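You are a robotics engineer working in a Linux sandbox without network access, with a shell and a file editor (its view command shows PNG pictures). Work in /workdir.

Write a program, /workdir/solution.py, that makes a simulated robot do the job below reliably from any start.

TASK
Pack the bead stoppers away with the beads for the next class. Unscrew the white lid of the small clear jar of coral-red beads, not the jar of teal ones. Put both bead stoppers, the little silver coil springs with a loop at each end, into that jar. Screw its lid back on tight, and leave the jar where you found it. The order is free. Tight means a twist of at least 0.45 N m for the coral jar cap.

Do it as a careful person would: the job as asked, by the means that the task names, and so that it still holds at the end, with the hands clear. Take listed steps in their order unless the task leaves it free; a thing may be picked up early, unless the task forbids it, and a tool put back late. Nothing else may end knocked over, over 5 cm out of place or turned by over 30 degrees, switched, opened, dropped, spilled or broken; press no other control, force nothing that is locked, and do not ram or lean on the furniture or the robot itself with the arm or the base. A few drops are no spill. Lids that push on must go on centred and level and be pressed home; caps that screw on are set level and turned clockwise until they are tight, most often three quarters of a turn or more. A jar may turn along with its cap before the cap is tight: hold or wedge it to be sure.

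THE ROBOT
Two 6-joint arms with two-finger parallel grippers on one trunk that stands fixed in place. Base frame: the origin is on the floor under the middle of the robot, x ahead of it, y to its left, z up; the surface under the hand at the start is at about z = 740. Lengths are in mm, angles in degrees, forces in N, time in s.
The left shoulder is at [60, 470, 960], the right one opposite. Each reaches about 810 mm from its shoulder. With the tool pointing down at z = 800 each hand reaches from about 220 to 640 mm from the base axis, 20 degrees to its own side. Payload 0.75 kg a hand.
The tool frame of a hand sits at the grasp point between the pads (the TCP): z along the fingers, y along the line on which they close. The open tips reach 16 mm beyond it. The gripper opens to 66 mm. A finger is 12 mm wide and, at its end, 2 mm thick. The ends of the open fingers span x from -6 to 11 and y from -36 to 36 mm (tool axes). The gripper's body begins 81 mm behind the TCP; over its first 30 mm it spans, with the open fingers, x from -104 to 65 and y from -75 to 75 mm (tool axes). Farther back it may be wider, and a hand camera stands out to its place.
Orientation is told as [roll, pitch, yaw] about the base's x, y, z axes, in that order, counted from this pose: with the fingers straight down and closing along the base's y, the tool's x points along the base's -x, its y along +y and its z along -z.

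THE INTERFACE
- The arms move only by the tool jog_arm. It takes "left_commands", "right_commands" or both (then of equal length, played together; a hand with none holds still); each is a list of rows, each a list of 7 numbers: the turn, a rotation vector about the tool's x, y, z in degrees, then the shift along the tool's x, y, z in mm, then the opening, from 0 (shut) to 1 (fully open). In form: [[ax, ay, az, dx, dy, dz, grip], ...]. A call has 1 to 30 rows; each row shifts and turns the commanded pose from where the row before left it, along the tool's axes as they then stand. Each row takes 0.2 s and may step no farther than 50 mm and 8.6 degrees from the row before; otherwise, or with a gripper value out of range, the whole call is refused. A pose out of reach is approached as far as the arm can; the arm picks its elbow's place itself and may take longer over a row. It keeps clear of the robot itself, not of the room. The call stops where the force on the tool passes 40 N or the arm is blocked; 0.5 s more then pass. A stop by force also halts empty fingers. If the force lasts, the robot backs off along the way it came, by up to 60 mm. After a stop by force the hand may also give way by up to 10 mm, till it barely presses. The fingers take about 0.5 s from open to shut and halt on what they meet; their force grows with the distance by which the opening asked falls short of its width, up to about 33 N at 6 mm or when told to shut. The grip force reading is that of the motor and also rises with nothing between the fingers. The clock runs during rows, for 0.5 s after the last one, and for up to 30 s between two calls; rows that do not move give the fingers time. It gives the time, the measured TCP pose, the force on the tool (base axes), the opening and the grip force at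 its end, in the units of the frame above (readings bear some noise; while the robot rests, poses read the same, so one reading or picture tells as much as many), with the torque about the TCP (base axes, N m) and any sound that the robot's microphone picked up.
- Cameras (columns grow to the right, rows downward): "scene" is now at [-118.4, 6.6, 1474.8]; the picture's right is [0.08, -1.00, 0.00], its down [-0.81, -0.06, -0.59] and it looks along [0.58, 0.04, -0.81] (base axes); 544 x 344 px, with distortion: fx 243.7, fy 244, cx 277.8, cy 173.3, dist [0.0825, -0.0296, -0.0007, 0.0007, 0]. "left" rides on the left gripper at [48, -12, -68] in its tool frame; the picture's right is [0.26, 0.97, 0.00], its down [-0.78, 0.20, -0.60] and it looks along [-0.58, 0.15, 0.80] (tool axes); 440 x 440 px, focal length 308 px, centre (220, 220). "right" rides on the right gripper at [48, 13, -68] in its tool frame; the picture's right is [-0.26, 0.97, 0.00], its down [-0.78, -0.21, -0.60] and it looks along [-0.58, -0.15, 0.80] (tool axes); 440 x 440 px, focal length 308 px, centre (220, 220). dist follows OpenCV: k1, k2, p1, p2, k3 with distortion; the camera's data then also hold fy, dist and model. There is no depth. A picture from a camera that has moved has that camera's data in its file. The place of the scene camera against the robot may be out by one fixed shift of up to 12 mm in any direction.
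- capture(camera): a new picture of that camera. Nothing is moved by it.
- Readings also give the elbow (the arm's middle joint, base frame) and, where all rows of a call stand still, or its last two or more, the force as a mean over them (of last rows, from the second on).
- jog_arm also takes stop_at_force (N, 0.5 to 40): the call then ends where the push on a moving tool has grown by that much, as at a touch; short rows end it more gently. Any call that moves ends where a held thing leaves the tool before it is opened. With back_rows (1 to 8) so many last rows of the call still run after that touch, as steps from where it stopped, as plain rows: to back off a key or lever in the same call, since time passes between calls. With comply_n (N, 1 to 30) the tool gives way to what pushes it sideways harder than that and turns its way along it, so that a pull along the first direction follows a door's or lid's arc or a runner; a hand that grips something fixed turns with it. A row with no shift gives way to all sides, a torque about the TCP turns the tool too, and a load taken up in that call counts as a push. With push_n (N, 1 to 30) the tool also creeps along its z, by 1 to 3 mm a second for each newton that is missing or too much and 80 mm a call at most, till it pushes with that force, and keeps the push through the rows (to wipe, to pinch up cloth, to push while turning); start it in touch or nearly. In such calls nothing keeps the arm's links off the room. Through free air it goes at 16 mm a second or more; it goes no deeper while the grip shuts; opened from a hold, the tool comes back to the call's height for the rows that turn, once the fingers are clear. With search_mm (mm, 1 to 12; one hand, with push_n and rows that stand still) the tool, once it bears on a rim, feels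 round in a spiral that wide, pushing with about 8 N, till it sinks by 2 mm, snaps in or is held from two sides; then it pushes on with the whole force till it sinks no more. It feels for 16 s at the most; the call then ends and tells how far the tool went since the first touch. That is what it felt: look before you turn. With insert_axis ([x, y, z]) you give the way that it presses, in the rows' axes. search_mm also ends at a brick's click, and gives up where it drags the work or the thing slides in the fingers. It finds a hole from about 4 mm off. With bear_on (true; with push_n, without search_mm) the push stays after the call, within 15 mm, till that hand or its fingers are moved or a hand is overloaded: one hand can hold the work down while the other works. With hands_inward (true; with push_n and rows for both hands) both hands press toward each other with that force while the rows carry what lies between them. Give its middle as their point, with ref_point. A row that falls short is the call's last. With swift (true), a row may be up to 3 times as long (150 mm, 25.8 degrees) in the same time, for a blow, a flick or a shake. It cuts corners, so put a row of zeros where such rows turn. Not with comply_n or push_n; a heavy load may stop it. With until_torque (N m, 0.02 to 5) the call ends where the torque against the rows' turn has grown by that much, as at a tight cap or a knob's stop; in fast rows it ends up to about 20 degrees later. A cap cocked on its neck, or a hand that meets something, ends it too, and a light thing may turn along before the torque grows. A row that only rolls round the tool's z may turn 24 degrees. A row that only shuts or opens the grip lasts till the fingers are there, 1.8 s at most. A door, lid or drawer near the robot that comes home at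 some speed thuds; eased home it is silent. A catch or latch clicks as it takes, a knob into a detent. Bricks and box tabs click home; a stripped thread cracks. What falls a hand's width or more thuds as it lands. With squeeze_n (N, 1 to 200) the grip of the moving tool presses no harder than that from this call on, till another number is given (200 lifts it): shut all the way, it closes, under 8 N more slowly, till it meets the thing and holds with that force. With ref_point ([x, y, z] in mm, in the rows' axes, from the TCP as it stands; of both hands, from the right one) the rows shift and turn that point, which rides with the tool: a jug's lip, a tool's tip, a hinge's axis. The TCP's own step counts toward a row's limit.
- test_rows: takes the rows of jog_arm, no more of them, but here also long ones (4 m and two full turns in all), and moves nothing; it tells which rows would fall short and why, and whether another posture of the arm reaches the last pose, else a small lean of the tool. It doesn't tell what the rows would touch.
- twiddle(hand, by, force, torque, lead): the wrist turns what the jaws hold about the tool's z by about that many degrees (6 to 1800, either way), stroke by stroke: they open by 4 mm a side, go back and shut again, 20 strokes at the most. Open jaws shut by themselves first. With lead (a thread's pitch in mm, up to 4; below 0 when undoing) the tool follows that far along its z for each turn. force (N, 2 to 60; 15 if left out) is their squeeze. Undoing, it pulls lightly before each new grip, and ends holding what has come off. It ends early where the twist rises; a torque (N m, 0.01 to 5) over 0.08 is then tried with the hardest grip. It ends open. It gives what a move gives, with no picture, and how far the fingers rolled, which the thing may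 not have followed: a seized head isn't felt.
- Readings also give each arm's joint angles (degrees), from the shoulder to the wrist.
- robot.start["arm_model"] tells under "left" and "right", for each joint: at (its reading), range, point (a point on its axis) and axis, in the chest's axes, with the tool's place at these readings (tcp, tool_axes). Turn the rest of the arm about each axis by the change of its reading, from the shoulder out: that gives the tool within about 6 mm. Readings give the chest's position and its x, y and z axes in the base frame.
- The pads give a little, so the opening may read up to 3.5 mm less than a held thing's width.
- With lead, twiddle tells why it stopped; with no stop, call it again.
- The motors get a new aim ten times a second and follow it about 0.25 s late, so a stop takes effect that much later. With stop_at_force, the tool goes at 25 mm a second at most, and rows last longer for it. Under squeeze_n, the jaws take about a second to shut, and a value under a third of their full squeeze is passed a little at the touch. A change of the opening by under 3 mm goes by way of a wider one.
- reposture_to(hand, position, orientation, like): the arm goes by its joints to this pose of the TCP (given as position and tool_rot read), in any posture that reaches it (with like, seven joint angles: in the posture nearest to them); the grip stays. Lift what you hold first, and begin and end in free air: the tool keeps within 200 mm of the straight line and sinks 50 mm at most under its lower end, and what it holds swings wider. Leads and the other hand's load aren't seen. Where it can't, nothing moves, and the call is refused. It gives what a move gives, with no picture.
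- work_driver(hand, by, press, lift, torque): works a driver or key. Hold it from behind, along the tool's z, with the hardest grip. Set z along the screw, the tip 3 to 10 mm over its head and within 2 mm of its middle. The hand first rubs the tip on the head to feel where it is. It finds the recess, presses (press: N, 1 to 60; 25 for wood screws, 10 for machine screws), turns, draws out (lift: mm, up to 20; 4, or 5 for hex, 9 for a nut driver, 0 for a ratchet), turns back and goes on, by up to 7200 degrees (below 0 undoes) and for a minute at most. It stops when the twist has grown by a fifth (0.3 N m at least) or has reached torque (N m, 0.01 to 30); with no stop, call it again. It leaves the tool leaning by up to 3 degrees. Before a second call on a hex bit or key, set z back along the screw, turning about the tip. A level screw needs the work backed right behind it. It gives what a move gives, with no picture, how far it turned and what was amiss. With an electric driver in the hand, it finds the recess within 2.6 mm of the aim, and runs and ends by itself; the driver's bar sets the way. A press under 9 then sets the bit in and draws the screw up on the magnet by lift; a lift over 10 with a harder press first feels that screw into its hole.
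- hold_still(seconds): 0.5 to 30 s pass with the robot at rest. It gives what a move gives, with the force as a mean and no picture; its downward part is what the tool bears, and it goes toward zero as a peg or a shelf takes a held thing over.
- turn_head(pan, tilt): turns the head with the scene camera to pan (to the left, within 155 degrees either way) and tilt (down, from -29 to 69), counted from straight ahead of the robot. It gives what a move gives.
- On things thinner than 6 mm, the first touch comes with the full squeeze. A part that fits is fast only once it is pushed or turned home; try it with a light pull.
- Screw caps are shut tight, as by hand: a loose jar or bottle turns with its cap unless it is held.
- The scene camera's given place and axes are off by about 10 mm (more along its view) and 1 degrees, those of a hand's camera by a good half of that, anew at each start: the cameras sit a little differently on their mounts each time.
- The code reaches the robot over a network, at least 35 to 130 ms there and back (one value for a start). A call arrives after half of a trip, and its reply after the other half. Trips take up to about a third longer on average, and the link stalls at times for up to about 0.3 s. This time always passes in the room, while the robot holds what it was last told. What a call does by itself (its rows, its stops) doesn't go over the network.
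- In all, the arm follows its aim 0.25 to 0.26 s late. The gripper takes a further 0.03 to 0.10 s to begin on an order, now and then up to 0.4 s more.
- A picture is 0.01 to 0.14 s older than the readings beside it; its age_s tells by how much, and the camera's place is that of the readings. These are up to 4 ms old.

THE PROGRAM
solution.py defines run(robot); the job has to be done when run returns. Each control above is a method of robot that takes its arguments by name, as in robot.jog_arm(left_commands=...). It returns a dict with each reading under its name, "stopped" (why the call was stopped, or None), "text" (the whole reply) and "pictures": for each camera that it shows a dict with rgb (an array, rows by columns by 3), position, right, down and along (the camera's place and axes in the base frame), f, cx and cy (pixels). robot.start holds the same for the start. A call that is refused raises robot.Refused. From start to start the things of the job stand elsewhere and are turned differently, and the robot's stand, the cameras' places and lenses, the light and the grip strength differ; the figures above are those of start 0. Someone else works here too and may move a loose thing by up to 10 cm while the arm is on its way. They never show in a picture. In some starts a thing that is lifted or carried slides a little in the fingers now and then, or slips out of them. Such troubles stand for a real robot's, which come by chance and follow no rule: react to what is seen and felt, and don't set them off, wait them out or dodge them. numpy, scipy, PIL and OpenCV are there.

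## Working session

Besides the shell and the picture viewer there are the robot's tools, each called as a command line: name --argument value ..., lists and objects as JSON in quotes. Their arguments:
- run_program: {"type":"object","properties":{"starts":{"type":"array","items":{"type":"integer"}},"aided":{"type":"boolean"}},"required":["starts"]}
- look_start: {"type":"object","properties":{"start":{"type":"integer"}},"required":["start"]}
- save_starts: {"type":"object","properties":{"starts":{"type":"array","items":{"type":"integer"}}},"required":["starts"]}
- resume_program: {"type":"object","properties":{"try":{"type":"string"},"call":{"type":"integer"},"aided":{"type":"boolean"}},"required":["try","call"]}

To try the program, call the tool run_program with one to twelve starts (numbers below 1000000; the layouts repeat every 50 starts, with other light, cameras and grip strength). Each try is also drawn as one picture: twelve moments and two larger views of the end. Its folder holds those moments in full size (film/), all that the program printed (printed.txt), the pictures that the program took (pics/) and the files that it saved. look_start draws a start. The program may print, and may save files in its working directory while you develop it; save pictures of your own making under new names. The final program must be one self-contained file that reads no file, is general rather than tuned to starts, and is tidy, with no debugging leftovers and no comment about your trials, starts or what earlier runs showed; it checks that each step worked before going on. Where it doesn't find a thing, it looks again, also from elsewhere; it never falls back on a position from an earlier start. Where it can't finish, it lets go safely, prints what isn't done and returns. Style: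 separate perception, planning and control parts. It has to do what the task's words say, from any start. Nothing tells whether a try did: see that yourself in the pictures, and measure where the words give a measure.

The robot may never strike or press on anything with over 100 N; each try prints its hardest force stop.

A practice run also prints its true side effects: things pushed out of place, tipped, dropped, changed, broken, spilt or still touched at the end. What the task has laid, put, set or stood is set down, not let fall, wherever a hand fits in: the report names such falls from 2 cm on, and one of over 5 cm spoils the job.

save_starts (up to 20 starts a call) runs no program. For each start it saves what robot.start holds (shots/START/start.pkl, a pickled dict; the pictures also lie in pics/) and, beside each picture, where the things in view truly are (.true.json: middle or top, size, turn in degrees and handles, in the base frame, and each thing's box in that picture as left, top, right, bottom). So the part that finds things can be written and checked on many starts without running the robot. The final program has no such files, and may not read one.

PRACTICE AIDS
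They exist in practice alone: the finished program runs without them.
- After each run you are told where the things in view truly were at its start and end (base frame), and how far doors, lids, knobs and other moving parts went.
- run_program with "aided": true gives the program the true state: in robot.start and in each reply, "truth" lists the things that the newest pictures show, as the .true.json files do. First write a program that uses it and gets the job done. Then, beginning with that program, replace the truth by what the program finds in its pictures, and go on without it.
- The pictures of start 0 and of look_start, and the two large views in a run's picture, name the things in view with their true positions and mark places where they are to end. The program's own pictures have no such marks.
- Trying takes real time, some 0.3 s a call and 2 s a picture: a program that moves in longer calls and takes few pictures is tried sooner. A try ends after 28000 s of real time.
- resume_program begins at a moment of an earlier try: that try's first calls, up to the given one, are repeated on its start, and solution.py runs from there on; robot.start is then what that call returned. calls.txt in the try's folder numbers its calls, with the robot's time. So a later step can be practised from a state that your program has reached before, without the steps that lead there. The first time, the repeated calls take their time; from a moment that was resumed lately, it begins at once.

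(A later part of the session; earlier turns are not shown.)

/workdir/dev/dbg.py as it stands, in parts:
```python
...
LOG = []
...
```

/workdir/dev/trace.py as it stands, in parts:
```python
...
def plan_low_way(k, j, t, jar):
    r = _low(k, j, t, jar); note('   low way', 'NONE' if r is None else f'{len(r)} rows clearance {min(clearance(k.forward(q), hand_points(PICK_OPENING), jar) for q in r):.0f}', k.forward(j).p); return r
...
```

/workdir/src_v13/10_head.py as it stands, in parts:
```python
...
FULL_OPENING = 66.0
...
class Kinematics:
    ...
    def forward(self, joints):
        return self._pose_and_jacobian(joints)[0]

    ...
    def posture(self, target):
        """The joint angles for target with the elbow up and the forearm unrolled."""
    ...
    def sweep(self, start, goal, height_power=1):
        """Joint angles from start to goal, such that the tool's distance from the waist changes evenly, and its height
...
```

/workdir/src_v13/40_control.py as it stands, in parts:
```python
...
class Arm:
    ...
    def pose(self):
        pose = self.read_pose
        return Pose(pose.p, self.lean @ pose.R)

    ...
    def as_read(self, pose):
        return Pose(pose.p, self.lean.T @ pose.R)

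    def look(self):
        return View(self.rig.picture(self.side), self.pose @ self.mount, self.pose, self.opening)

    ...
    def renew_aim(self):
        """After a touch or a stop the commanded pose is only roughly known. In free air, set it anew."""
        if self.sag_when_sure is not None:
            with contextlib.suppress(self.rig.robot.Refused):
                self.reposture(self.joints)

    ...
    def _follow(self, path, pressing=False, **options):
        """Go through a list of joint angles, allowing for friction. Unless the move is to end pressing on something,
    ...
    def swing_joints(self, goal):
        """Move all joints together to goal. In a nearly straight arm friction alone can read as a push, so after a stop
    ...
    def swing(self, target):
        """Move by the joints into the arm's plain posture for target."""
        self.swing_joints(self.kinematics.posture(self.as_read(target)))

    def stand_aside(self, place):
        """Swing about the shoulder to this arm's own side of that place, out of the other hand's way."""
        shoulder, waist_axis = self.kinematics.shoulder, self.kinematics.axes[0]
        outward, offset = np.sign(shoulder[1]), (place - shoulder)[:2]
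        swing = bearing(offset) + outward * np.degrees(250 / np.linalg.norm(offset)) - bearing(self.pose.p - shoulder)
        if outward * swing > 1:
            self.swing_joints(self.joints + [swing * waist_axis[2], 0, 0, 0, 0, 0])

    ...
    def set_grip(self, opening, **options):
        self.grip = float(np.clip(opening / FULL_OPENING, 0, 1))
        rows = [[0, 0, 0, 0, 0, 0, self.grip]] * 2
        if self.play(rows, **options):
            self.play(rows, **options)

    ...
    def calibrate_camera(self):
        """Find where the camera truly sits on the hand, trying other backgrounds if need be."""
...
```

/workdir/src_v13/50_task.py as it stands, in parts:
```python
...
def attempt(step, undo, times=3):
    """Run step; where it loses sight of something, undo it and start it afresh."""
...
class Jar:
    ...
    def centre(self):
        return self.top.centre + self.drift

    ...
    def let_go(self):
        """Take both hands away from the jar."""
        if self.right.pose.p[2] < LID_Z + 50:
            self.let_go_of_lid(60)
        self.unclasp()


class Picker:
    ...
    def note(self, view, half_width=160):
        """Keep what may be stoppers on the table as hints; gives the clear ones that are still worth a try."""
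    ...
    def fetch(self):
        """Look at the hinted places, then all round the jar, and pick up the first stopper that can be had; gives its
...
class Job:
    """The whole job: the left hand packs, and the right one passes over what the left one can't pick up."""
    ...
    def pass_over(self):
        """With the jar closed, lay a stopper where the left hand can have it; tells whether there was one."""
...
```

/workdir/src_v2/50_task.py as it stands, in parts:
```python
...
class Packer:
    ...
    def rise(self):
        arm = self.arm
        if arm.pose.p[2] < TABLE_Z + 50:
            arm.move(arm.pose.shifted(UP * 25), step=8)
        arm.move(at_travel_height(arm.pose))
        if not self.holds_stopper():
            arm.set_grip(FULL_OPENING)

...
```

run_program --starts '[204,3,17,28,41,46]' --aided true

```text
start 204: the program ran to its end; ended at 440 s after 253 calls; force stops 0; side effects: none; picture: runs/060_start204/film.png
truly, at the start (base frame, mm): coral bead jar middle [450.0, -150.0, 836.0], turned -90.0 degrees; spring bead stopper middle [474.0, 100.0, 745.0], turned -90.0 degrees; spring bead stopper middle [527.0, 52.0, 745.0], turned -24.0 degrees; coral jar cap middle [450.0, -150.0, 869.0], turned -90.0 degrees; acrylic block middle [450.0, -150.0, 770.0], turned -90.0 degrees
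truly, at the end (base frame, mm): coral bead jar middle [450.0, -150.0, 836.0], turned -90.0 degrees; spring bead stopper middle [331.0, 33.0, 745.0], turned 124.0 degrees; coral jar cap middle [450.0, -150.0, 869.0], turned -90.0 degrees; acrylic block middle [450.0, -150.0, 770.0], turned -90.0 degrees; tool drawer middle [504.0, 92.0, 637.0], slid to 0.0 (shut 0.0, open 340.0); round resin pendant middle [630.0, -110.0, 742.0], turned -90.0 degrees; oval resin pendant middle [630.0, -170.0, 742.0], turned -90.0 degrees; bead dish middle [615.0, 310.0, 757.0], turned -90.0 degrees; bead scale tare button middle [599.0, -565.0, 759.0], slid to -0.0 (shut 0.0, open 2.0)
truly, parts that move: tool drawer slides from 0 (shut) to 340 (open) mm: 0 at the start, 0 to 0 on the way, 0 at the end; bead scale tare button slides from 0 (shut) to 2 (open) mm: -0 at the start, -0 to -0 on the way, -0 at the end; packing drawer slides from 0 (shut) to 340 (open) mm: 0 at the start, 0 to 0 on the way, 0 at the end; cleaner lid turns from 0 (shut) to 100 (open) degrees: -0 at the start, -0 to -0 on the way, -0 at the end; cleaner start key slides from 0 (shut) to 2 (open) mm: -0 at the start, -0 to -0 on the way, -0 at the end; lamp timer key slides from 0 (shut) to 2 (open) mm: -0 at the start, -0 to -0 on the way, -0 at the end; lamp tray slides from 0 (shut) to 100 (open) mm: 0 at the start, 0 to 0 on the way, 0 at the end
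drop 0 [ 36. 149.] 90 other 4
drop 1 [-48.  75.] 90 other 6
drop 2 [ 58. 178.] 90 same 4
drop 3 [-13. 109.] 0 same 4
drop 4 [-24.  80.] 133 other 11
drop 5 [-29. 126.] 0 same 4
Not done: the lid is untouched; 2 of 2 stoppers were not seen to go into the jar.

start 3: the program ran to its end; ended at 558 s after 313 calls; force stops 0; side effects: none; picture: runs/060_start3/film.png
truly, at the start (base frame, mm): coral bead jar middle [350.0, -150.0, 836.0], turned -90.0 degrees; spring bead stopper middle [283.0, 146.0, 745.0], turned -80.0 degrees; spring bead stopper middle [382.0, 174.0, 745.0], turned -154.0 degrees; coral jar cap middle [350.0, -150.0, 869.0], turned -90.0 degrees; acrylic block middle [350.0, -150.0, 770.0], turned -90.0 degrees; silver band ring middle [500.0, 50.0, 742.0], turned -90.0 degrees; repair dish middle [540.0, 160.0, 752.0], turned -90.0 degrees; round resin pendant middle [530.0, -110.0, 742.0], turned -90.0 degrees; oval resin pendant middle [530.0, -170.0, 742.0], turned -90.0 degrees; silver signet ring middle [500.0, 10.0, 744.0], turned -90.0 degrees; bead dish middle [515.0, 310.0, 757.0], turned -90.0 degrees; silver bangle middle [570.0, 30.0, 743.0], turned -90.0 degrees; teal jar cap middle [600.0, 350.0, 809.0], turned -90.0 degrees; cleaner start key middle [664.0, 94.0, 783.0], slid to -0.0 (shut 0.0, open 2.0)
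truly, at the end (base frame, mm): coral bead jar middle [350.0, -150.0, 836.0], turned -90.0 degrees; spring bead stopper middle [331.0, -94.0, 745.0], turned 16.0 degrees; spring bead stopper middle [270.0, 56.0, 745.0], turned 121.0 degrees; coral jar cap middle [350.0, -150.0, 869.0], turned -90.0 degrees; acrylic block middle [350.0, -150.0, 770.0], turned -90.0 degrees; silver band ring middle [500.0, 50.0, 742.0], turned -90.0 degrees; silver signet ring middle [500.0, 10.0, 744.0], turned -90.0 degrees; repair dish middle [540.0, 160.0, 752.0], turned -90.0 degrees; hand mirror middle [585.0, -315.0, 746.0], turned 0.0 degrees; silver bangle middle [570.0, 30.0, 743.0], turned -90.0 degrees; round resin pendant middle [530.0, -110.0, 742.0], turned -90.0 degrees; bead scale middle [585.0, -510.0, 749.0], turned -90.0 degrees; bead scale tare button middle [499.0, -565.0, 759.0], slid to -0.0 (shut 0.0, open 2.0); oval resin pendant middle [530.0, -170.0, 742.0], turned -90.0 degrees; bead dish middle [515.0, 310.0, 757.0], turned -90.0 degrees; turntable key middle [736.0, -390.0, 763.0], slid to -0.0 (shut 0.0, open 2.0)
truly, parts that move: cleaner start key slides from 0 (shut) to 2 (open) mm: -0 at the start, -0 to -0 on the way, -0 at the end; turntable key slides from 0 (shut) to 2 (open) mm: -0 at the start, -0 to -0 on the way, -0 at the end; lamp timer key slides from 0 (shut) to 2 (open) mm: -0 at the start, -0 to -0 on the way, -0 at the end; cleaner lid turns from 0 (shut) to 100 (open) degrees: -0 at the start, -0 to -0 on the way, -0 at the end; bead scale tare button slides from 0 (shut) to 2 (open) mm: -0 at the start, -0 to -0 on the way, -0 at the end; 10 dollar key slides from 0 (shut) to 2 (open) mm: -0 at the start, -0 to -0 on the way, -0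 at the end; packing drawer slides from 0 (shut) to 340 (open) mm: 0 at the start, 0 to 0 on the way, 0 at the end
drop 0 [] [] other 4
drop 1 [] [] other 8
drop 2 [] [] other 4
drop 3 [] [] other 4
drop 4 [] [] other 4
drop 5 [-29.  42.] 180 same 25
Not done: the lid is untouched; 2 of 2 stoppers were not seen to go into the jar.

start 17: the program ran to its end; ended at 388 s after 235 calls; force stops 1, the hardest at 40 N; side effects: none; picture: runs/060_start17/film.png
truly, at the start (base frame, mm): coral bead jar middle [400.0, -150.0, 836.0], turned -90.0 degrees; spring bead stopper middle [445.0, 188.0, 745.0], turned -15.0 degrees; spring bead stopper middle [464.0, 147.0, 745.0], turned -179.0 degrees; coral jar cap middle [400.0, -150.0, 869.0], turned -90.0 degrees; acrylic block middle [400.0, -150.0, 770.0], turned -90.0 degrees; round resin pendant middle [580.0, -110.0, 742.0], turned -90.0 degrees; oval resin pendant middle [580.0, -170.0, 742.0], turned -90.0 degrees; silver signet ring middle [550.0, 10.0, 744.0], turned -90.0 degrees; silver band ring middle [550.0, 50.0, 742.0], turned -90.0 degrees; repair dish middle [590.0, 160.0, 752.0], turned -90.0 degrees
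truly, at the end (base frame, mm): coral bead jar middle [400.0, -150.0, 836.0], turned -90.0 degrees; spring bead stopper middle [316.0, 35.0, 745.0], turned 119.0 degrees; coral jar cap middle [400.0, -150.0, 869.0], turned -90.0 degrees; acrylic block middle [400.0, -150.0, 770.0], turned -90.0 degrees; silver band ring middle [550.0, 50.0, 742.0], turned -90.0 degrees; tool drawer middle [454.0, 92.0, 637.0], slid to 0.0 (shut 0.0, open 340.0); repair dish middle [590.0, 160.0, 752.0], turned -90.0 degrees; round resin pendant middle [580.0, -110.0, 742.0], turned -90.0 degrees; silver bangle middle [620.0, 30.0, 743.0], turned -90.0 degrees; bead scale tare button middle [549.0, -565.0, 759.0], slid to -0.0 (shut 0.0, open 2.0); hand mirror middle [635.0, -315.0, 746.0], turned 0.0 degrees; bead scale middle [635.0, -510.0, 749.0], turned -90.0 degrees; oval resin pendant middle [580.0, -170.0, 742.0], turned -90.0 degrees; bead dish middle [565.0, 310.0, 757.0], turned -90.0 degrees; packing drawer middle [454.0, -437.0, 637.0], slid to 0.0 (shut 0.0, open 340.0); 10 dollar key middle [568.0, -654.0, 761.0], slid to -0.0 (shut 0.0, open 2.0)
truly, parts that move: bead scale tare button slides from 0 (shut) to 2 (open) mm: -0 at the start, -0 to -0 on the way, -0 at the end; packing drawer slides from 0 (shut) to 340 (open) mm: 0 at the start, 0 to 0 on the way, 0 at the end; turntable key slides from 0 (shut) to 2 (open) mm: -0 at the start, -0 to -0 on the way, -0 at the end; tool drawer slides from 0 (shut) to 340 (open) mm: 0 at the start, 0 to 0 on the way, 0 at the end; cleaner lid turns from 0 (shut) to 100 (open) degrees: -0 at the start, -0 to -0 on the way, -0 at the end; cleaner start key slides from 0 (shut) to 2 (open) mm: -0 at the start, -0 to -0 on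 the way, -0 at the end; 10 dollar key slides from 0 (shut) to 2 (open) mm: -0 at the start, -0 to -0 on the way, -0 at the end; lamp timer key slides from 0 (shut) to 2 (open) mm: -0 at the start, -0 to -0 on the way, -0 at the end
drop 0 [] [] other 6
drop 1 [] [] other 6
drop 2 [] [] other 5
drop 3 [] [] other 4
drop 4 [] [] other 4
drop 5 [] [] other 4
Not done: the lid is untouched; 2 of 2 stoppers were not seen to go into the jar.

start 28: the program ran to its end; ended at 404 s after 237 calls; force stops 0; side effects: none; picture: runs/060_start28/film.png
truly, at the start (base frame, mm): coral bead jar middle [400.0, -100.0, 836.0], turned -90.0 degrees; spring bead stopper middle [393.0, 174.0, 745.0], turned -174.0 degrees; spring bead stopper middle [483.0, 105.0, 745.0], turned -108.0 degrees; coral jar cap middle [400.0, -100.0, 869.0], turned -90.0 degrees; acrylic block middle [400.0, -100.0, 770.0], turned -90.0 degrees; oval resin pendant middle [580.0, -120.0, 742.0], turned -90.0 degrees; round resin pendant middle [580.0, -60.0, 742.0], turned -90.0 degrees; silver band ring middle [550.0, 100.0, 742.0], turned -90.0 degrees; silver signet ring middle [550.0, 60.0, 744.0], turned -90.0 degrees
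truly, at the end (base frame, mm): coral bead jar middle [400.0, -100.0, 836.0], turned -90.0 degrees; spring bead stopper middle [304.0, 89.0, 745.0], turned -58.0 degrees; spring bead stopper middle [312.0, 156.0, 745.0], turned 84.0 degrees; coral jar cap middle [400.0, -100.0, 869.0], turned -90.0 degrees; acrylic block middle [400.0, -100.0, 770.0], turned -90.0 degrees; silver band ring middle [550.0, 100.0, 742.0], turned -90.0 degrees; tool drawer middle [454.0, 142.0, 637.0], slid to 0.0 (shut 0.0, open 340.0); repair dish middle [590.0, 210.0, 752.0], turned -90.0 degrees; bead scale tare button middle [549.0, -515.0, 759.0], slid to -0.0 (shut 0.0, open 2.0); round resin pendant middle [580.0, -60.0, 742.0], turned -90.0 degrees; bead scale middle [635.0, -460.0, 749.0], turned -90.0 degrees; hand mirror middle [635.0, -265.0, 746.0], turned 0.0 degrees; oval resin pendant middle [580.0, -120.0, 742.0], turned -90.0 degrees; bead dish middle [565.0, 360.0, 757.0], turned -90.0 degrees; 10 dollar key middle [568.0, -604.0, 761.0], slid to -0.0 (shut 0.0, open 2.0); coin middle [525.0, -605.0, 741.0], turned -90.0 degrees
truly, parts that move: packing drawer slides from 0 (shut) to 340 (open) mm: 0 at the start, 0 to 0 on the way, 0 at the end; turntable key slides from 0 (shut) to 2 (open) mm: -0 at the start, -0 to -0 on the way, -0 at the end; tool drawer slides from 0 (shut) to 340 (open) mm: 0 at the start, 0 to 0 on the way, 0 at the end; bead scale tare button slides from 0 (shut) to 2 (open) mm: -0 at the start, -0 to -0 on the way, -0 at the end; 10 dollar key slides from 0 (shut) to 2 (open) mm: -0 at the start, -0 to -0 on the way, -0 at the end; cleaner lid turns from 0 (shut) to 100 (open) degrees: -0 at the start, -0 to -0 on the way, -0 at the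 end; cleaner start key slides from 0 (shut) to 2 (open) mm: -0 at the start, -0 to -0 on the way, -0 at the end; lamp timer key slides from 0 (shut) to 2 (open) mm: -0 at the start, -0 to -0 on the way, -0 at the end
drop 0 [] [] other 4
drop 1 [] [] other 4
drop 2 [-4. 81.] 133 same 4
drop 3 [-4. 81.] 133 same 4
drop 4 [] [] other 8
drop 5 [] [] other 8
Not done: the lid is untouched; 2 of 2 stoppers were not seen to go into the jar.

start 41: the program ran to its end; ended at 401 s after 240 calls; force stops 0; side effects: none; picture: runs/060_start41/film.png
truly, at the start (base frame, mm): coral bead jar middle [450.0, -150.0, 836.0], turned -90.0 degrees; spring bead stopper middle [330.0, 30.0, 745.0], turned -178.0 degrees; spring bead stopper middle [498.0, 82.0, 745.0], turned -80.0 degrees; coral jar cap middle [450.0, -150.0, 869.0], turned -90.0 degrees; acrylic block middle [450.0, -150.0, 770.0], turned -90.0 degrees; silver band ring middle [600.0, 50.0, 742.0], turned -90.0 degrees; silver signet ring middle [600.0, 10.0, 744.0], turned -90.0 degrees
truly, at the end (base frame, mm): coral bead jar middle [450.0, -150.0, 836.0], turned -90.0 degrees; spring bead stopper middle [348.0, 33.0, 745.0], turned 116.0 degrees; spring bead stopper middle [492.0, 70.0, 745.0], turned -60.0 degrees; coral jar cap middle [450.0, -150.0, 869.0], turned -90.0 degrees; acrylic block middle [450.0, -150.0, 770.0], turned -90.0 degrees; tool drawer middle [504.0, 92.0, 637.0], slid to 0.0 (shut 0.0, open 340.0); repair dish middle [640.0, 160.0, 752.0], turned -90.0 degrees; round resin pendant middle [630.0, -110.0, 742.0], turned -90.0 degrees; oval resin pendant middle [630.0, -170.0, 742.0], turned -90.0 degrees; bead scale tare button middle [599.0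, -565.0, 759.0], slid to -0.0 (shut 0.0, open 2.0); bead dish middle [615.0, 310.0, 757.0], turned -90.0 degrees; bead scale middle [685.0, -510.0, 749.0], turned -90.0 degrees; hand mirror middle [685.0, -315.0, 746.0], turned 0.0 degrees; packing drawer middle [504.0, -437.0, 637.0], slid to 0.0 (shut 0.0, open 340.0)
truly, parts that move: tool drawer slides from 0 (shut) to 340 (open) mm: 0 at the start, 0 to 0 on the way, 0 at the end; bead scale tare button slides from 0 (shut) to 2 (open) mm: -0 at the start, -0 to -0 on the way, -0 at the end; cleaner start key slides from 0 (shut) to 2 (open) mm: -0 at the start, -0 to -0 on the way, -0 at the end; packing drawer slides from 0 (shut) to 340 (open) mm: 0 at the start, 0 to 0 on the way, 0 at the end; cleaner lid turns from 0 (shut) to 100 (open) degrees: -0 at the start, -0 to -0 on the way, -0 at the end; lamp timer key slides from 0 (shut) to 2 (open) mm: -0 at the start, -0 to -0 on the way, -0 at the end; lamp tray slides from 0 (shut) to 100 (open) mm: 0 at the start, 0 to 0 on the way, 0 at the end
drop 0 [-91. 131.] 0 same 4
drop 1 [-51. 127.] 0 same 4
drop 2 [-50. 117.] 0 same 4
drop 3 [-5. 60.] 133 same 8
drop 4 [  7. 167.] 0 other 4
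drop 5 [] [] other 6
Not done: the lid is untouched; 2 of 2 stoppers were not seen to go into the jar.

start 46: the program ran to its end; ended at 479 s after 278 calls; force stops 0; side effects: none; picture: runs/060_start46/film.png
truly, at the start (base frame, mm): coral bead jar middle [400.0, -200.0, 836.0], turned -90.0 degrees; spring bead stopper middle [292.0, 20.0, 745.0], turned 165.0 degrees; spring bead stopper middle [417.0, 56.0, 745.0], turned -17.0 degrees; coral jar cap middle [400.0, -200.0, 869.0], turned -90.0 degrees; acrylic block middle [400.0, -200.0, 770.0], turned -90.0 degrees; silver band ring middle [550.0, 0.0, 742.0], turned -90.0 degrees; oval resin pendant middle [580.0, -220.0, 742.0], turned -90.0 degrees; silver signet ring middle [550.0, -40.0, 744.0], turned -90.0 degrees; repair dish middle [590.0, 110.0, 752.0], turned -90.0 degrees; round resin pendant middle [580.0, -160.0, 742.0], turned -90.0 degrees
truly, at the end (base frame, mm): coral bead jar middle [402.0, -204.0, 836.0], turned -87.0 degrees; spring bead stopper middle [304.0, -24.0, 745.0], turned 119.0 degrees; coral jar cap middle [402.0, -204.0, 869.0], turned -87.0 degrees; acrylic block middle [402.0, -204.0, 770.0], turned -87.0 degrees; silver signet ring middle [550.0, -40.0, 744.0], turned -90.0 degrees; silver band ring middle [550.0, 0.0, 742.0], turned -90.0 degrees; tool drawer middle [454.0, 42.0, 637.0], slid to 0.0 (shut 0.0, open 340.0); repair dish middle [590.0, 110.0, 752.0], turned -90.0 degrees; silver bangle middle [620.0, -20.0, 743.0], turned -90.0 degrees; oval resin pendant middle [580.0, -220.0, 742.0], turned -90.0 degrees; bead scale tare button middle [549.0, -615.0, 759.0], slid to -0.0 (shut 0.0, open 2.0); bead scale middle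 [635.0, -560.0, 749.0], turned -90.0 degrees; hand mirror middle [635.0, -365.0, 746.0], turned 0.0 degrees
truly, parts that move: tool drawer slides from 0 (shut) to 340 (open) mm: 0 at the start, 0 to 0 on the way, 0 at the end; cleaner start key slides from 0 (shut) to 2 (open) mm: -0 at the start, -0 to -0 on the way, -0 at the end; packing drawer slides from 0 (shut) to 340 (open) mm: 0 at the start, 0 to 0 on the way, 0 at the end; lamp timer key slides from 0 (shut) to 2 (open) mm: -0 at the start, -0 to -0 on the way, -0 at the end; cleaner lid turns from 0 (shut) to 100 (open) degrees: -0 at the start, -0 to -0 on the way, -0 at the end; bead scale tare button slides from 0 (shut) to 2 (open) mm: -0 at the start, -0 to -0 on the way, -0 at the end
drop 0 [] [] other 6
drop 1 [-22. 110.] 0 same 4
drop 2 [-58.  93.] 0 same 18
drop 3 [-98. 229.] 0 same 4
drop 4 [-80. 195.] 0 same 4
drop 5 [-78. 172.] 0 same 4
Not done: the lid is untouched; 2 of 2 stoppers were not seen to go into the jar.
```

```bash
cd /workdir && for s in 46 17 3; do echo == $s; grep -v -E "settle|reposture left|low way" runs/060_start$s/trace.txt | cut -c1-210 | sed -n '/DROP/,$p' | grep -v -E "^[0-9]+ (try_for|fetch|pinch)" | head -75; done
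```

```text
== 46
## DROP 0 (4, 14) []
74 note  op 65.9/66.1 v10  
78 note  op 65.9/66.1 v11  
81 note st[407.3  -4.5 744.7] h330 s0.18 op 65.9/66.1 v12  
   track st[404.1  -5.7 751.5] h324 s0.27 [ 5.9 -2.7 64.8] v13
   track st[404.8  -5.4 749.6] h324 s0.25 [ 4.9  0.4 37.1] v14
   track st[404.1  -5.  750.4] h324 s0.23 [ 7.  -0.6 23.2] v15
   ## left opening 15.0 -> 14.2 at 117.0 pos [407.8, -10.1, 758.5]
121 pick mid[ 8.1 -0.  10.2] op 14.2/66.1 v15  ead jar[400, -200, 836]y-90t0 jar cap[400, -200, 869]y-90t0 stopper[292, 20, 745]y165t0 stopper[411, -3, 795]y-34t0
## OUTCOME 0 other views 10 16 given up []
   ## left opening 14.2 -> 29.0 at 125.5 pos [349.3, -136.1, 914.2]
## DROP 1 (10, 13) ([379.0, -107.0, 745.0], -48.0, 0, 'rel', array([ -21.8,  109.9, -124.5]))
131 note st[ 371.9 -118.9  744.7] h315 s0.11 op 66.0/66.1 v17  
   track st[ 364.7 -121.1  746. ] h129 s0.21 [-7.9  6.6 68.1] v18
   track st[ 365.7 -119.2  751.2] h129 s0.21 [-3.2 -3.1 31.1] v19
   track st[ 366.2 -119.4  748. ] h129 s0.20 [-4.9  0.2 25.6] v20
172 pick mid[-2.2 -0.   8.6] op 7.8/66.1 v20  ead jar[400, -200, 836]y-90t0 jar cap[400, -200, 869]y-90t0 stopper[292, 20, 745]y165t0 stopper[376, -112, 785]y-49t1
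## OUTCOME 1 same views 17 21 given up []
   ## left opening 7.8 -> 30.2 at 181.0 pos [350.3, -133.7, 909.5]
## DROP 2 (9, 29) ([343.0, -124.0, 745.0], 54.0, 0, 'rel', array([ -57.8,   92.9, -124.5]))
186 note st[ 337.4 -138.3  744.7] h45 s0.14 op 66.0/66.1 v22  
   track st[ 340.4 -142.7  744.7] h30 s0.14 [ 3.3  1.1 73.2] v23
   track st[ 338.2 -130.5  748.4] h45 s0.17 [19.8 -0.4 26. ] v24
   track st[ 334.4 -128.   754.7] h51 s0.15 [10.8 -3.2 16.1] v25
   !! left 218.4 stopped in row 2 (left hand): the held thing left the tool; the commanded pose is now the  F[3.0, -8.1, -0.3] T[0.19, 0.13, 0.09] q[ 67.3  58.3  59.1 -11.5  30.4  15.2]
   ## left opening 37.7 -> 0.0 at 218.4 pos [333.9, -131.3, 761.6]
226 draw_nearer [ 333.9 -131.3  744.7] op 65.9/66.1 v25  
230 note st[ 333.1 -180.7  744.7] h30 s0.13 op 65.9/66.1 v26  
   track st[ 326.5 -168.6  753.2] h201 s0.15 [15.1  0.8 53.2] v27
   track st[ 332.5 -173.6  752.1] h-6 s0.12 [ 9.4  4.9 39.4] v28
   track None None v29
258 draw_nearer [ 333.7 -166.7  744.7] op 65.9/66.1 v29  
261 note st[ 334.5 -182.2  744.7] h15 s0.15 op 65.9/66.1 v30  
261 draw_nearer [ 334.5 -182.2  744.7] op 65.9/66.1 v30  
265 note st[ 333.8 -183.2  744.7] h15 s0.15 op 65.9/66.1 v31  
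265 draw_nearer [ 333.8 -183.2  744.7] op 65.9/66.1 v31  
268 note st[ 333.8 -183.2  744.7] h15 s0.16 op 65.9/66.1 v32  
268 draw_nearer [ 333.8 -183.2  744.7] op 65.9/66.1 v32  
272 note  op 65.9/66.1 v33  
276 note  op 65.9/66.1 v34  
280 note  op 65.9/66.1 v35  
283 note st[289.   12.3 744.7] h165 s0.13 op 65.9/66.1 v36  
   track st[288.3  13.4 748.7] h162 s0.24 [ 4.7  2.2 68.8] v37
   track st[287.9  14.2 748.7] h162 s0.23 [ 3.5 -0.4 38.3] v38
   track st[287.3  14.  747.8] h165 s0.19 [ 3.5 -0.9 25.7] v39
315 pick mid[ 1.3  0.  11.3] op 14.3/66.1 v39  ead jar[402, -204, 836]y-87t0 jar cap[402, -204, 869]y-87t0 stopper[291, 21, 792]y169t3 stopper[342, -166, 745]y23t0
## OUTCOME 2 same views 22 40 given up [array([ 333.8, -183.2,  744.7])]
   ## left opening 14.3 -> 29.2 at 320.3 pos [350.5, -135.5, 906.2]
## DROP 3 (2, 14) ([303.0, 12.0, 745.0], -160.0, 0, 'rel', array([ -97.8,  228.9, -124.5]))
327 note st[298.2   5.9 744.7] h195 s0.13 op 66.1/66.1 v41  
   track st[298.6   5.4 747.3] h198 s0.22 [ 2.5 -0.3 69.6] v42
   track st[298.8   5.7 746.3] h198 s0.19 [ 2.1 -0.4 37.7] v43
   track st[298.8   5.7 745.3] h198 s0.18 [ 2.6 -0.2 26.9] v44
   ## left opening 15.1 -> 14.3 at 355.4 pos [302.4, 4.0, 755.8]
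359 pick mid[ 3.   0.  11.3] op 14.3/66.1 v44  ead jar[402, -204, 836]y-87t0 jar cap[402, -204, 869]y-87t0 stopper[304, 10, 792]y-160t0
## OUTCOME 3 same views 41 45 given up []
   ## left opening 14.3 -> 29.3 at 364.6 pos [348.9, -135.3, 906.0]
## DROP 4 (4, 15) ([321.0, -22.0, 745.0], -140.0, 0, 'rel', array([ -79.8,  194.9, -124.5]))
371 note st[314.4 -30.1 744.7] h225 s0.15 op 66.1/66.1 v46  
   track st[317.2 -27.1 750.7] h219 s0.27 [ 7.  -2.  65.4] v47
   track st[317.7 -26.5 749.6] h219 s0.28 [ 1.6  0.5 38.5] v48
   track st[317.6 -26.2 748.7] h216 s0.27 [ 3.3 -1.  26.8] v49
   ## left opening 15.1 -> 14.1 at 405.2 pos [316.1, -27.9, 755.4]
409 pick mid[ 2.2 -0.  11.3] op 14.1/66.1 v49  ead jar[402, -204, 836]y-87t0 jar cap[402, -204, 869]y-87t0 stopper[320, -19, 795]y-141t0
## OUTCOME 4 same views 46 50 given up []
   ## left opening 14.1 -> 29.4 at 414.2 pos [349.6, -134.4, 911.6]
## DROP 5 (6, 15) ([323.0, -45.0, 745.0], -163.0, 0, 'rel', array([ -77.8,  171.9, -124.5]))
420 note st[316.6 -54.2 744.7] h195 s0.16 st[ 332.6 -181.2  744.7] h30 s0.14 op 66.0/66.1 v51  
   track st[317.5 -51.7 748.7] h195 s0.27 [ 1.1  2.3 68.1] v52
   track st[318.1 -50.9 747.6] h192 s0.25 [ 2.5  0.6 38. ] v53
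   track st[318.7 -51.2 746.7] h195 s0.23 [ 1.9  2.4 26.4] v54
456 pick mid[ 3.  -0.  11.4] op 14.5/66.1 v54  ead jar[402, -204, 836]y-87t0 jar cap[402, -204, 869]y-87t0 stopper[320, -40, 795]y-163t5
## OUTCOME 5 same views 51 55 given up []
479 lay_down [299.3 -30.6 744.7] op 65.8/66.1 v55  
479 wind_down  op 65.8/66.1 v55  
== 17
## DROP 0 (3, 16) []
71 note  op 66.0/65.8 v10  
76 note  op 66.0/65.8 v11  
80 note st[465.   93.5 744.7] h210 s0.25 op 66.0/65.8 v12  
   track st[463.9  93.2 748.9] h210 s0.28 [ 4.1 -0.3 66.4] v13
   track st[463.3  92.7 750. ] h210 s0.27 [ 4.3 -0.8 37.3] v14
   track st[463.7  93.4 748. ] h210 s0.25 [ 2.2  1.1 28.3] v15
   ## left opening 15.2 -> 14.5 at 111.6 pos [466.4, 95.8, 754.8]
115 pick mid[ 3.6 -0.  11.3] op 14.5/65.8 v15  ead jar[400, -150, 836]y-90t0 jar cap[400, -150, 869]y-90t0 stopper[445, 188, 745]y-15t0 stopper[467, 100, 793]y-148t0
## OUTCOME 0 other views 10 16 given up []
   ## left opening 14.5 -> 29.2 at 120.8 pos [354.0, -93.7, 917.3]
## DROP 1 (3, 17) []
126 note  op 66.1/65.8 v17  
129 note  op 66.1/65.8 v18  
133 note st[463.9  57.9 744.7] h225 s0.16 op 66.1/65.8 v19  
   track st[464.4  60.  751.1] h219 s0.27 [ 5.5 -0.4 67. ] v20
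   track st[464.6  60.8 750. ] h216 s0.24 [ 2.2 -2.2 39.5] v21
   track st[464.6  60.4 747.9] h216 s0.25 [ 2.3 -1.5 31.2] v22
175 pick mid[ 1.1 -0.  11.3] op 14.3/65.8 v22  ead jar[400, -150, 836]y-90t0 jar cap[400, -150, 869]y-90t0 stopper[465, 64, 793]y-142t5
## OUTCOME 1 other views 17 23 given up []
   ## left opening 14.3 -> 29.5 at 180.3 pos [352.1, -94.0, 915.0]
## DROP 2 (4, 17) []
185 note  op 66.1/65.8 v24  
189 note st[452.6  21.5 744.7] h225 s0.13 op 66.1/65.8 v25  
   track st[451.6  25.3 750.9] h228 s0.29 [ 4.4 -4.5 63.6] v26
   track st[451.8  25.8 749.8] h228 s0.27 [ 4.2 -2.6 36.6] v27
   track st[451.9  25.5 748.8] h228 s0.27 [ 2.2 -1.7 26.6] v28
   ## left opening 9.0 -> 8.2 at 225.3 pos [449.2, 22.3, 773.2]
227 pick mid[ 3.3  0.  11. ] op 7.8/65.8 v28  ead jar[400, -150, 836]y-90t0 jar cap[400, -150, 869]y-90t0 stopper[454, 24, 792]y-131t9
## OUTCOME 2 other views 24 29 given up []
   ## left opening 7.8 -> 30.0 at 232.2 pos [354.4, -95.1, 919.1]
   ## sound 232.2 ['heard: thud']
## DROP 3 (12, 15) []
237 note st[346.7 -78.1 744.7] h240 s0.16 op 66.0/65.8 v30  
   track st[348.2 -71.  750.5] h54 s0.20 [-6.4  2.8 58.3] v31
   track st[350.  -72.5 744.7] h234 s0.20 [-7.  -3.3 40. ] v32
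   track st[347.8 -71.7 744.7] h54 s0.20 [-4.9  2.5 23.2] v33
278 pick mid[ 0.8  0.  10.3] op 14.5/65.8 v33  ead jar[400, -150, 836]y-90t0 jar cap[400, -150, 869]y-90t0 stopper[353, -74, 793]y-126t0
## OUTCOME 3 other views 30 34 given up []
   !! left 282.7 stopped in row 3 (left hand): the force on the tool passed its limit at 40 N (the readings F[2.5, -2.7, 2.8] T[0.18, -0.07, -0.09] q[53.  52.  39.5 26.2 78.7 97.4]
## DROP 4 (2, 21) []
292 note st[ 330.8 -137.6  744.7] h135 s0.09 op 65.7/65.8 v35  
   track st[ 330.6 -141.6  744.7] h132 s0.21 [ 9.2 -1.2 70. ] v36
   track st[ 336.  -145.6  744.7] h132 s0.23 [ 6.2 -0.4 37.4] v37
   track st[ 338.  -146.8  744.7] h135 s0.22 [11.2  1.4 23.9] v38
   ## left opening 7.2 -> 6.6 at 324.9 pos [337.4, -145.1, 781.1]
326 pick mid[ 5.8 -0.   8.6] op 6.6/65.8 v38  ead jar[400, -150, 836]y-90t0 jar cap[400, -150, 869]y-90t0 stopper[336, -126, 794]y113t106
## OUTCOME 4 other views 35 39 given up []
   ## left opening 6.6 -> 29.6 at 332.1 pos [353.2, -94.0, 922.6]
   ## sound 332.1 ['heard: thud']
## DROP 5 (4, 7) []
337 note st[289.5 -53.3 744.7] h90 s0.20 op 65.5/65.8 v40  
   track st[289.3 -49.8 747. ] h84 s0.23 [ 8.8  0.3 67.4] v41
   track st[289.3 -48.4 747. ] h84 s0.20 [ 8.1  0.8 34.5] v42
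   track st[289.5 -48.  747. ] h84 s0.19 [ 7.8 -0.6 23.8] v43
   ## left opening 15.2 -> 14.4 at 361.9 pos [290.5, -47.6, 756.8]
365 pick mid[ 3.5  0.  11. ] op 14.4/65.8 v43  ead jar[400, -150, 836]y-90t0 jar cap[400, -150, 869]y-90t0 stopper[291, -45, 790]y86t1
## OUTCOME 5 other views 40 44 given up []
   ## left opening 13.9 -> 8.3 at 372.8 pos [315.1, 30.3, 910.9]
388 lay_down [314.3  33.2 744.7] op 66.3/65.8 v44  
388 wind_down  op 66.3/65.8 v44  
== 3
## DROP 0 (12, 18) []
72 note st[340.1   5.9 744.7] h285 s0.14 op 66.0/66.0 v10  
   track st[322.1   1.7 744.7] h288 s0.24 [  6.7 -19.1  73.7] v11
   track st[317.1  -1.1 744.7] h288 s0.22 [ 2.9 -4.7 37.7] v12
   track st[315.5  -1.7 744.7] h288 s0.22 [ 4.8 -1.2 24.5] v13
   ## left opening 15.2 -> 14.4 at 98.6 pos [318.7, -3.3, 753.7]
102 pick mid[ 4.6  0.  10.9] op 14.4/66.0 v13  ead jar[350, -150, 836]y-90t0 jar cap[350, -150, 869]y-90t0 stopper[318, -4, 797]y-72t6
## OUTCOME 0 other views 10 14 given up []
   ## left opening 14.4 -> 29.5 at 105.7 pos [324.2, -78.7, 946.1]
   ## sound 105.7 ['heard: thud']
## DROP 1 (4, 6) []
110 note st[321.8 -35.1 744.7] h150 s0.09 op 66.3/66.0 v15  
   track st[299.6 -52.5 744.7] h0 s0.19 [-13.5  24.9  69. ] v16
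   !! left 125.6 left hand out of reach, approached as far as the arm can F[-5.2, 20.2, 3.8] T[-0.38, 0.04, -0.13] q[ 73.3  50.   67.6 -25.8  56.6 -98.4]
   !! left 127.9 left hand out of reach, approached as far as the arm can F[3.1, -10.1, 1.3] T[0.4, 0.09, 0.23] q[ 74.   52.8  62.8 -25.5  60.4 -93.8]
   track st[299.4 -53.9 744.7] h3 s0.23 [-4.5 -0.6 37.3] v17
   !! left 130.8 left hand out of reach, approached as far as the arm can F[2.1, -7.5, 2.0] T[0.33, 0.08, 0.18] q[ 74.   52.8  63.1 -25.6  60.2 -93.8]
   !! left 131.6 left hand out of reach, approached as far as the arm can F[1.9, -7.2, 1.8] T[0.28, 0.13, 0.17] q[ 74.   52.8  63.  -25.6  60.3 -93.8]
   track st[299.2 -53.7 744.7] h3 s0.21 [-4.1 -0.3 36.2] v18
   !! left 134.8 left hand out of reach, approached as far as the arm can F[1.7, -4.8, 0.5] T[0.26, 0.07, 0.11] q[ 74.   52.8  63.1 -25.6  60.3 -93.7]
   !! left 135.6 left hand out of reach, approached as far as the arm can F[-4.5, 16.7, 1.3] T[-0.39, 0.05, -0.21] q[ 74.   52.7  63.2 -25.6  60.3 -93.5]
   !! left 136.3 left hand out of reach, approached as far as the arm can F[-3.9, 14.5, 2.6] T[-0.43, 0.05, -0.21] q[ 74.   52.8  63.1 -25.6  60.4 -93.5]
   !! left 137.1 left hand out of reach, approached as far as the arm can F[-3.4, 14.6, 0.4] T[-0.4, 0.0, -0.19] q[ 74.   52.8  63.  -25.6  60.4 -93.5]
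147 pick  op 65.9/66.0 v18  ead jar[350, -150, 836]y-90t0 jar cap[350, -150, 869]y-90t0 stopper[294, -47, 744]y-176t133
153 note st[322.  -31.9 744.7] h0 s0.08 op 65.9/66.0 v19  
   track st[301.4 -48.1 744.7] h3 s0.17 [ 27.8 -12.9  69.7] v20
   track st[300.2 -49.9 744.7] h6 s0.22 [ 7.1  1.6 37.4] v21
   track st[300.4 -50.1 744.7] h6 s0.18 [ 6.1  1.9 23.7] v22
   ## left opening 17.7 -> 16.8 at 182.2 pos [300.5, -50.5, 757.6]
186 pick mid[ 3.  -0.  10.7] op 16.8/66.0 v22  ead jar[350, -150, 836]y-90t0 jar cap[350, -150, 869]y-90t0 stopper[293, -53, 792]y-176t133
## OUTCOME 1 other views 15 23 given up []
   ## left opening 16.8 -> 30.1 at 192.9 pos [322.7, -79.3, 950.2]
   ## sound 192.9 ['heard: thud']
## DROP 2 (5, 14) []
198 note st[351.6  15.8 744.7] h165 s0.16 op 66.2/66.0 v24  
   track st[334.8   8.2 744.7] h162 s0.25 [ 16.4 -11.8  70.8] v25
   track st[329.3   5.5 746.6] h162 s0.18 [ 7.  -5.2 35.1] v26
   track st[327.1   4.5 747.4] h162 s0.21 [ 4.6 -0.6 23.6] v27
   ## left opening 15.2 -> 14.5 at 231.2 pos [331.1, 2.3, 753.1]
235 pick mid[ 4.6  0.  11.3] op 14.5/66.0 v27  ead jar[350, -150, 836]y-90t0 jar cap[350, -150, 869]y-90t0 stopper[326, 0, 798]y161t6
## OUTCOME 2 other views 24 28 given up []
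   ## left opening 14.5 -> 29.4 at 241.1 pos [322.6, -78.0, 948.5]
   ## sound 241.1 ['heard: thud']
## DROP 3 (4, 9) []
246 note st[346.9 -14.2 744.7] h45 s0.14 op 66.0/66.0 v29  
   track st[326.9 -17.4 744.7] h51 s0.25 [13.6 11.1 76.2] v30
   track st[320.5 -21.6 744.7] h51 s0.24 [ 5.2  2.1 37.2] v31
   track st[318.5 -22.8 744.7] h51 s0.21 [ 0.6  0.7 26.4] v32
   ## left opening 15.1 -> 14.3 at 273.8 pos [322.7, -19.1, 746.5]
277 pick mid[ 1.8  0.  11. ] op 14.3/66.0 v32  ead jar[350, -150, 836]y-90t0 jar cap[350, -150, 869]y-90t0 stopper[320, -27, 806]y50t1
## OUTCOME 3 other views 29 33 given up []
   ## left opening 14.3 -> 29.6 at 286.1 pos [321.5, -79.4, 947.3]
   ## sound 286.1 ['heard: thud']
## DROP 4 (3, 20) []
291 note st[353.7 -26.3 744.7] h45 s0.12 op 65.9/66.0 v34  
   track st[332.5 -28.7 744.7] h54 s0.24 [12.5 13.  77.5] v35
   track st[324.9 -33.1 744.7] h51 s0.23 [ 4.7  3.7 39.8] v36
   track st[323.5 -34.9 744.7] h51 s0.22 [-1.5  0.  25. ] v37
   ## left opening 14.7 -> 14.0 at 323.7 pos [329.0, -31.2, 744.9]
327 pick mid[ 1.9 -0.  11. ] op 14.0/66.0 v37  ead jar[350, -150, 836]y-90t0 jar cap[350, -150, 869]y-90t0 stopper[328, -42, 806]y51t1
## OUTCOME 4 other views 34 38 given up []
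   ## left opening 14.0 -> 29.1 at 336.0 pos [320.3, -78.5, 947.3]
   ## sound 336.0 ['heard: thud']
## DROP 5 (11, 21) ([331.0, -94.0, 745.0], 16.0, 180, 'rel', array([ -28.7,   41.6, -124.5]))
341 note st[356.2 -77.5 744.7] h195 s0.12 op 66.2/66.0 v39  
   track st[321.7 -65.9 749.6] h222 s0.13 [ 19.  -36.4  60. ] v40
   track None None v41
362 draw_nearer [316.8 -55.3 744.7] op 65.8/66.0 v41  
365 note st[359.4 -75.1 744.7] h195 s0.11 op 65.8/66.0 v42  
   track None None v43
378 draw_nearer [361.7 -41.1 744.7] op 66.1/66.0 v43  
381 note st[358.3 -75.  744.7] h195 s0.11 op 66.1/66.0 v44  
   track None None v45
394 draw_nearer [358.4 -40.6 744.7] op 65.8/66.0 v45  
398 note st[357.2 -74.2 744.7] h195 s0.13 op 65.8/66.0 v46  
```

```bash
cd /workdir && cat > dev/probe_drops.py <<'EOF'


_IGNORE = []
_fs = find_stoppers
def find_stoppers(view, centre, half_width, least_score, alone=True):
    found = _fs(view, centre, half_width, least_score, alone)
    return [s for s in found if not alone or all(np.linalg.norm((s.centre - p)[:2]) > 42 for p in _IGNORE)]
def _drop_on_way(arm, jar, rng):
    arm.renew_aim()
    target = jar.front_pose
    path = plan_low_way(arm.kinematics, arm.joints, arm.as_read(target), jar.centre)
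    if path is None:
        arm.rise(); path = arm.kinematics.sweep(arm.joints, arm.kinematics.posture(arm.as_read(target)))
    k = max(0, len(path) - int(rng.integers(*BACK)))
    play = arm.play
    def opened(rows, **o):
        rows = [list(r) for r in rows]
        for r in rows[k:]: r[6] = 0.45
        return play(rows, **o)
    arm.play = opened
    try: arm._follow(path)
    finally: del arm.play
    arm.set_grip(FULL_OPENING); arm.rise()
    return arm.kinematics.forward(path[min(k + 1, len(path) - 1)]).p
def _seen(v0):
    return [t for l in LOG[v0:] for t in l['truth'] or [] if 'stopper' in t['name'] and all(np.linalg.norm((np.array(t['centre']) - p)[:2]) > 3 for p in _IGNORE)]
def _do(job):
    left, right, jar = job.left, job.right, job.jar; rig = jar.rig
    for arm in (left, right):
        arm.renew_aim(); arm.calibrate_camera()
    job.packer.note(left.look(), half_width=220)
    attempt(jar.take_hold, undo=jar.let_go); jar.let_go(); right.stand_aside(jar.centre)
    true_jar = lambda: np.array([t['centre'] for l in LOG for t in l['truth'] or [] if t['name'] == 'coral bead jar'][-1])
    rng = np.random.default_rng(int(jar.centre[0] * 1000))
    load = job.packer.fetch()
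    firsts = [np.array(t['centre']) for t in _seen(0)]
    _IGNORE[:] = [p for p in firsts if np.linalg.norm((p - left.pose.p)[:2]) > 25][:1]
    spare = list(_IGNORE)
    for n in range(DROPS):
        if load is None: break
        at = _drop_on_way(left, jar, rng)
        for p in (job.packer, job.helper): p.hints, p.examined, p.given_up, p.misjudged = [], [], [], None
        v0, j0 = len(LOG), true_jar()
        note('## DROP', n, at)
        left.swing(jar.front_pose)
        job.packer.hints = [np.r_[at[:2], 744.7]]
        load, how = job.packer.fetch(), 'left'
        if load is None:
            how = 'right'
            if job.pass_over(): load = job.packer.fetch()
        seen = _seen(v0)
        line = f"drop {n} {seen and ((np.array(seen[0]['centre']) - j0).round().astype(int).tolist(), int(seen[0]['yaw']), seen[0]['tilt'])} {how if load is not None else 'LOST'} views {v0}+{len(LOG) - v0} jar moved {np.linalg.norm(true_jar() - j0):.0f}"
        note('## OUTCOME', line); print(line)
        if load is None and spare:
            _IGNORE[:] = [np.array(seen[-1]['centre'])] if seen else []
            right.swing_joints(right.rest_joints)
            job.packer.hints, job.packer.given_up, spare = spare, [], []
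            load = job.packer.fetch()
DROPS, BACK = 6, (3, 10)
Job.do = _do
EOF
./build.sh src/50_task.py dev/dbg.py dev/trace.py dev/probe_drops.py
```

```text
1984 solution.py
```

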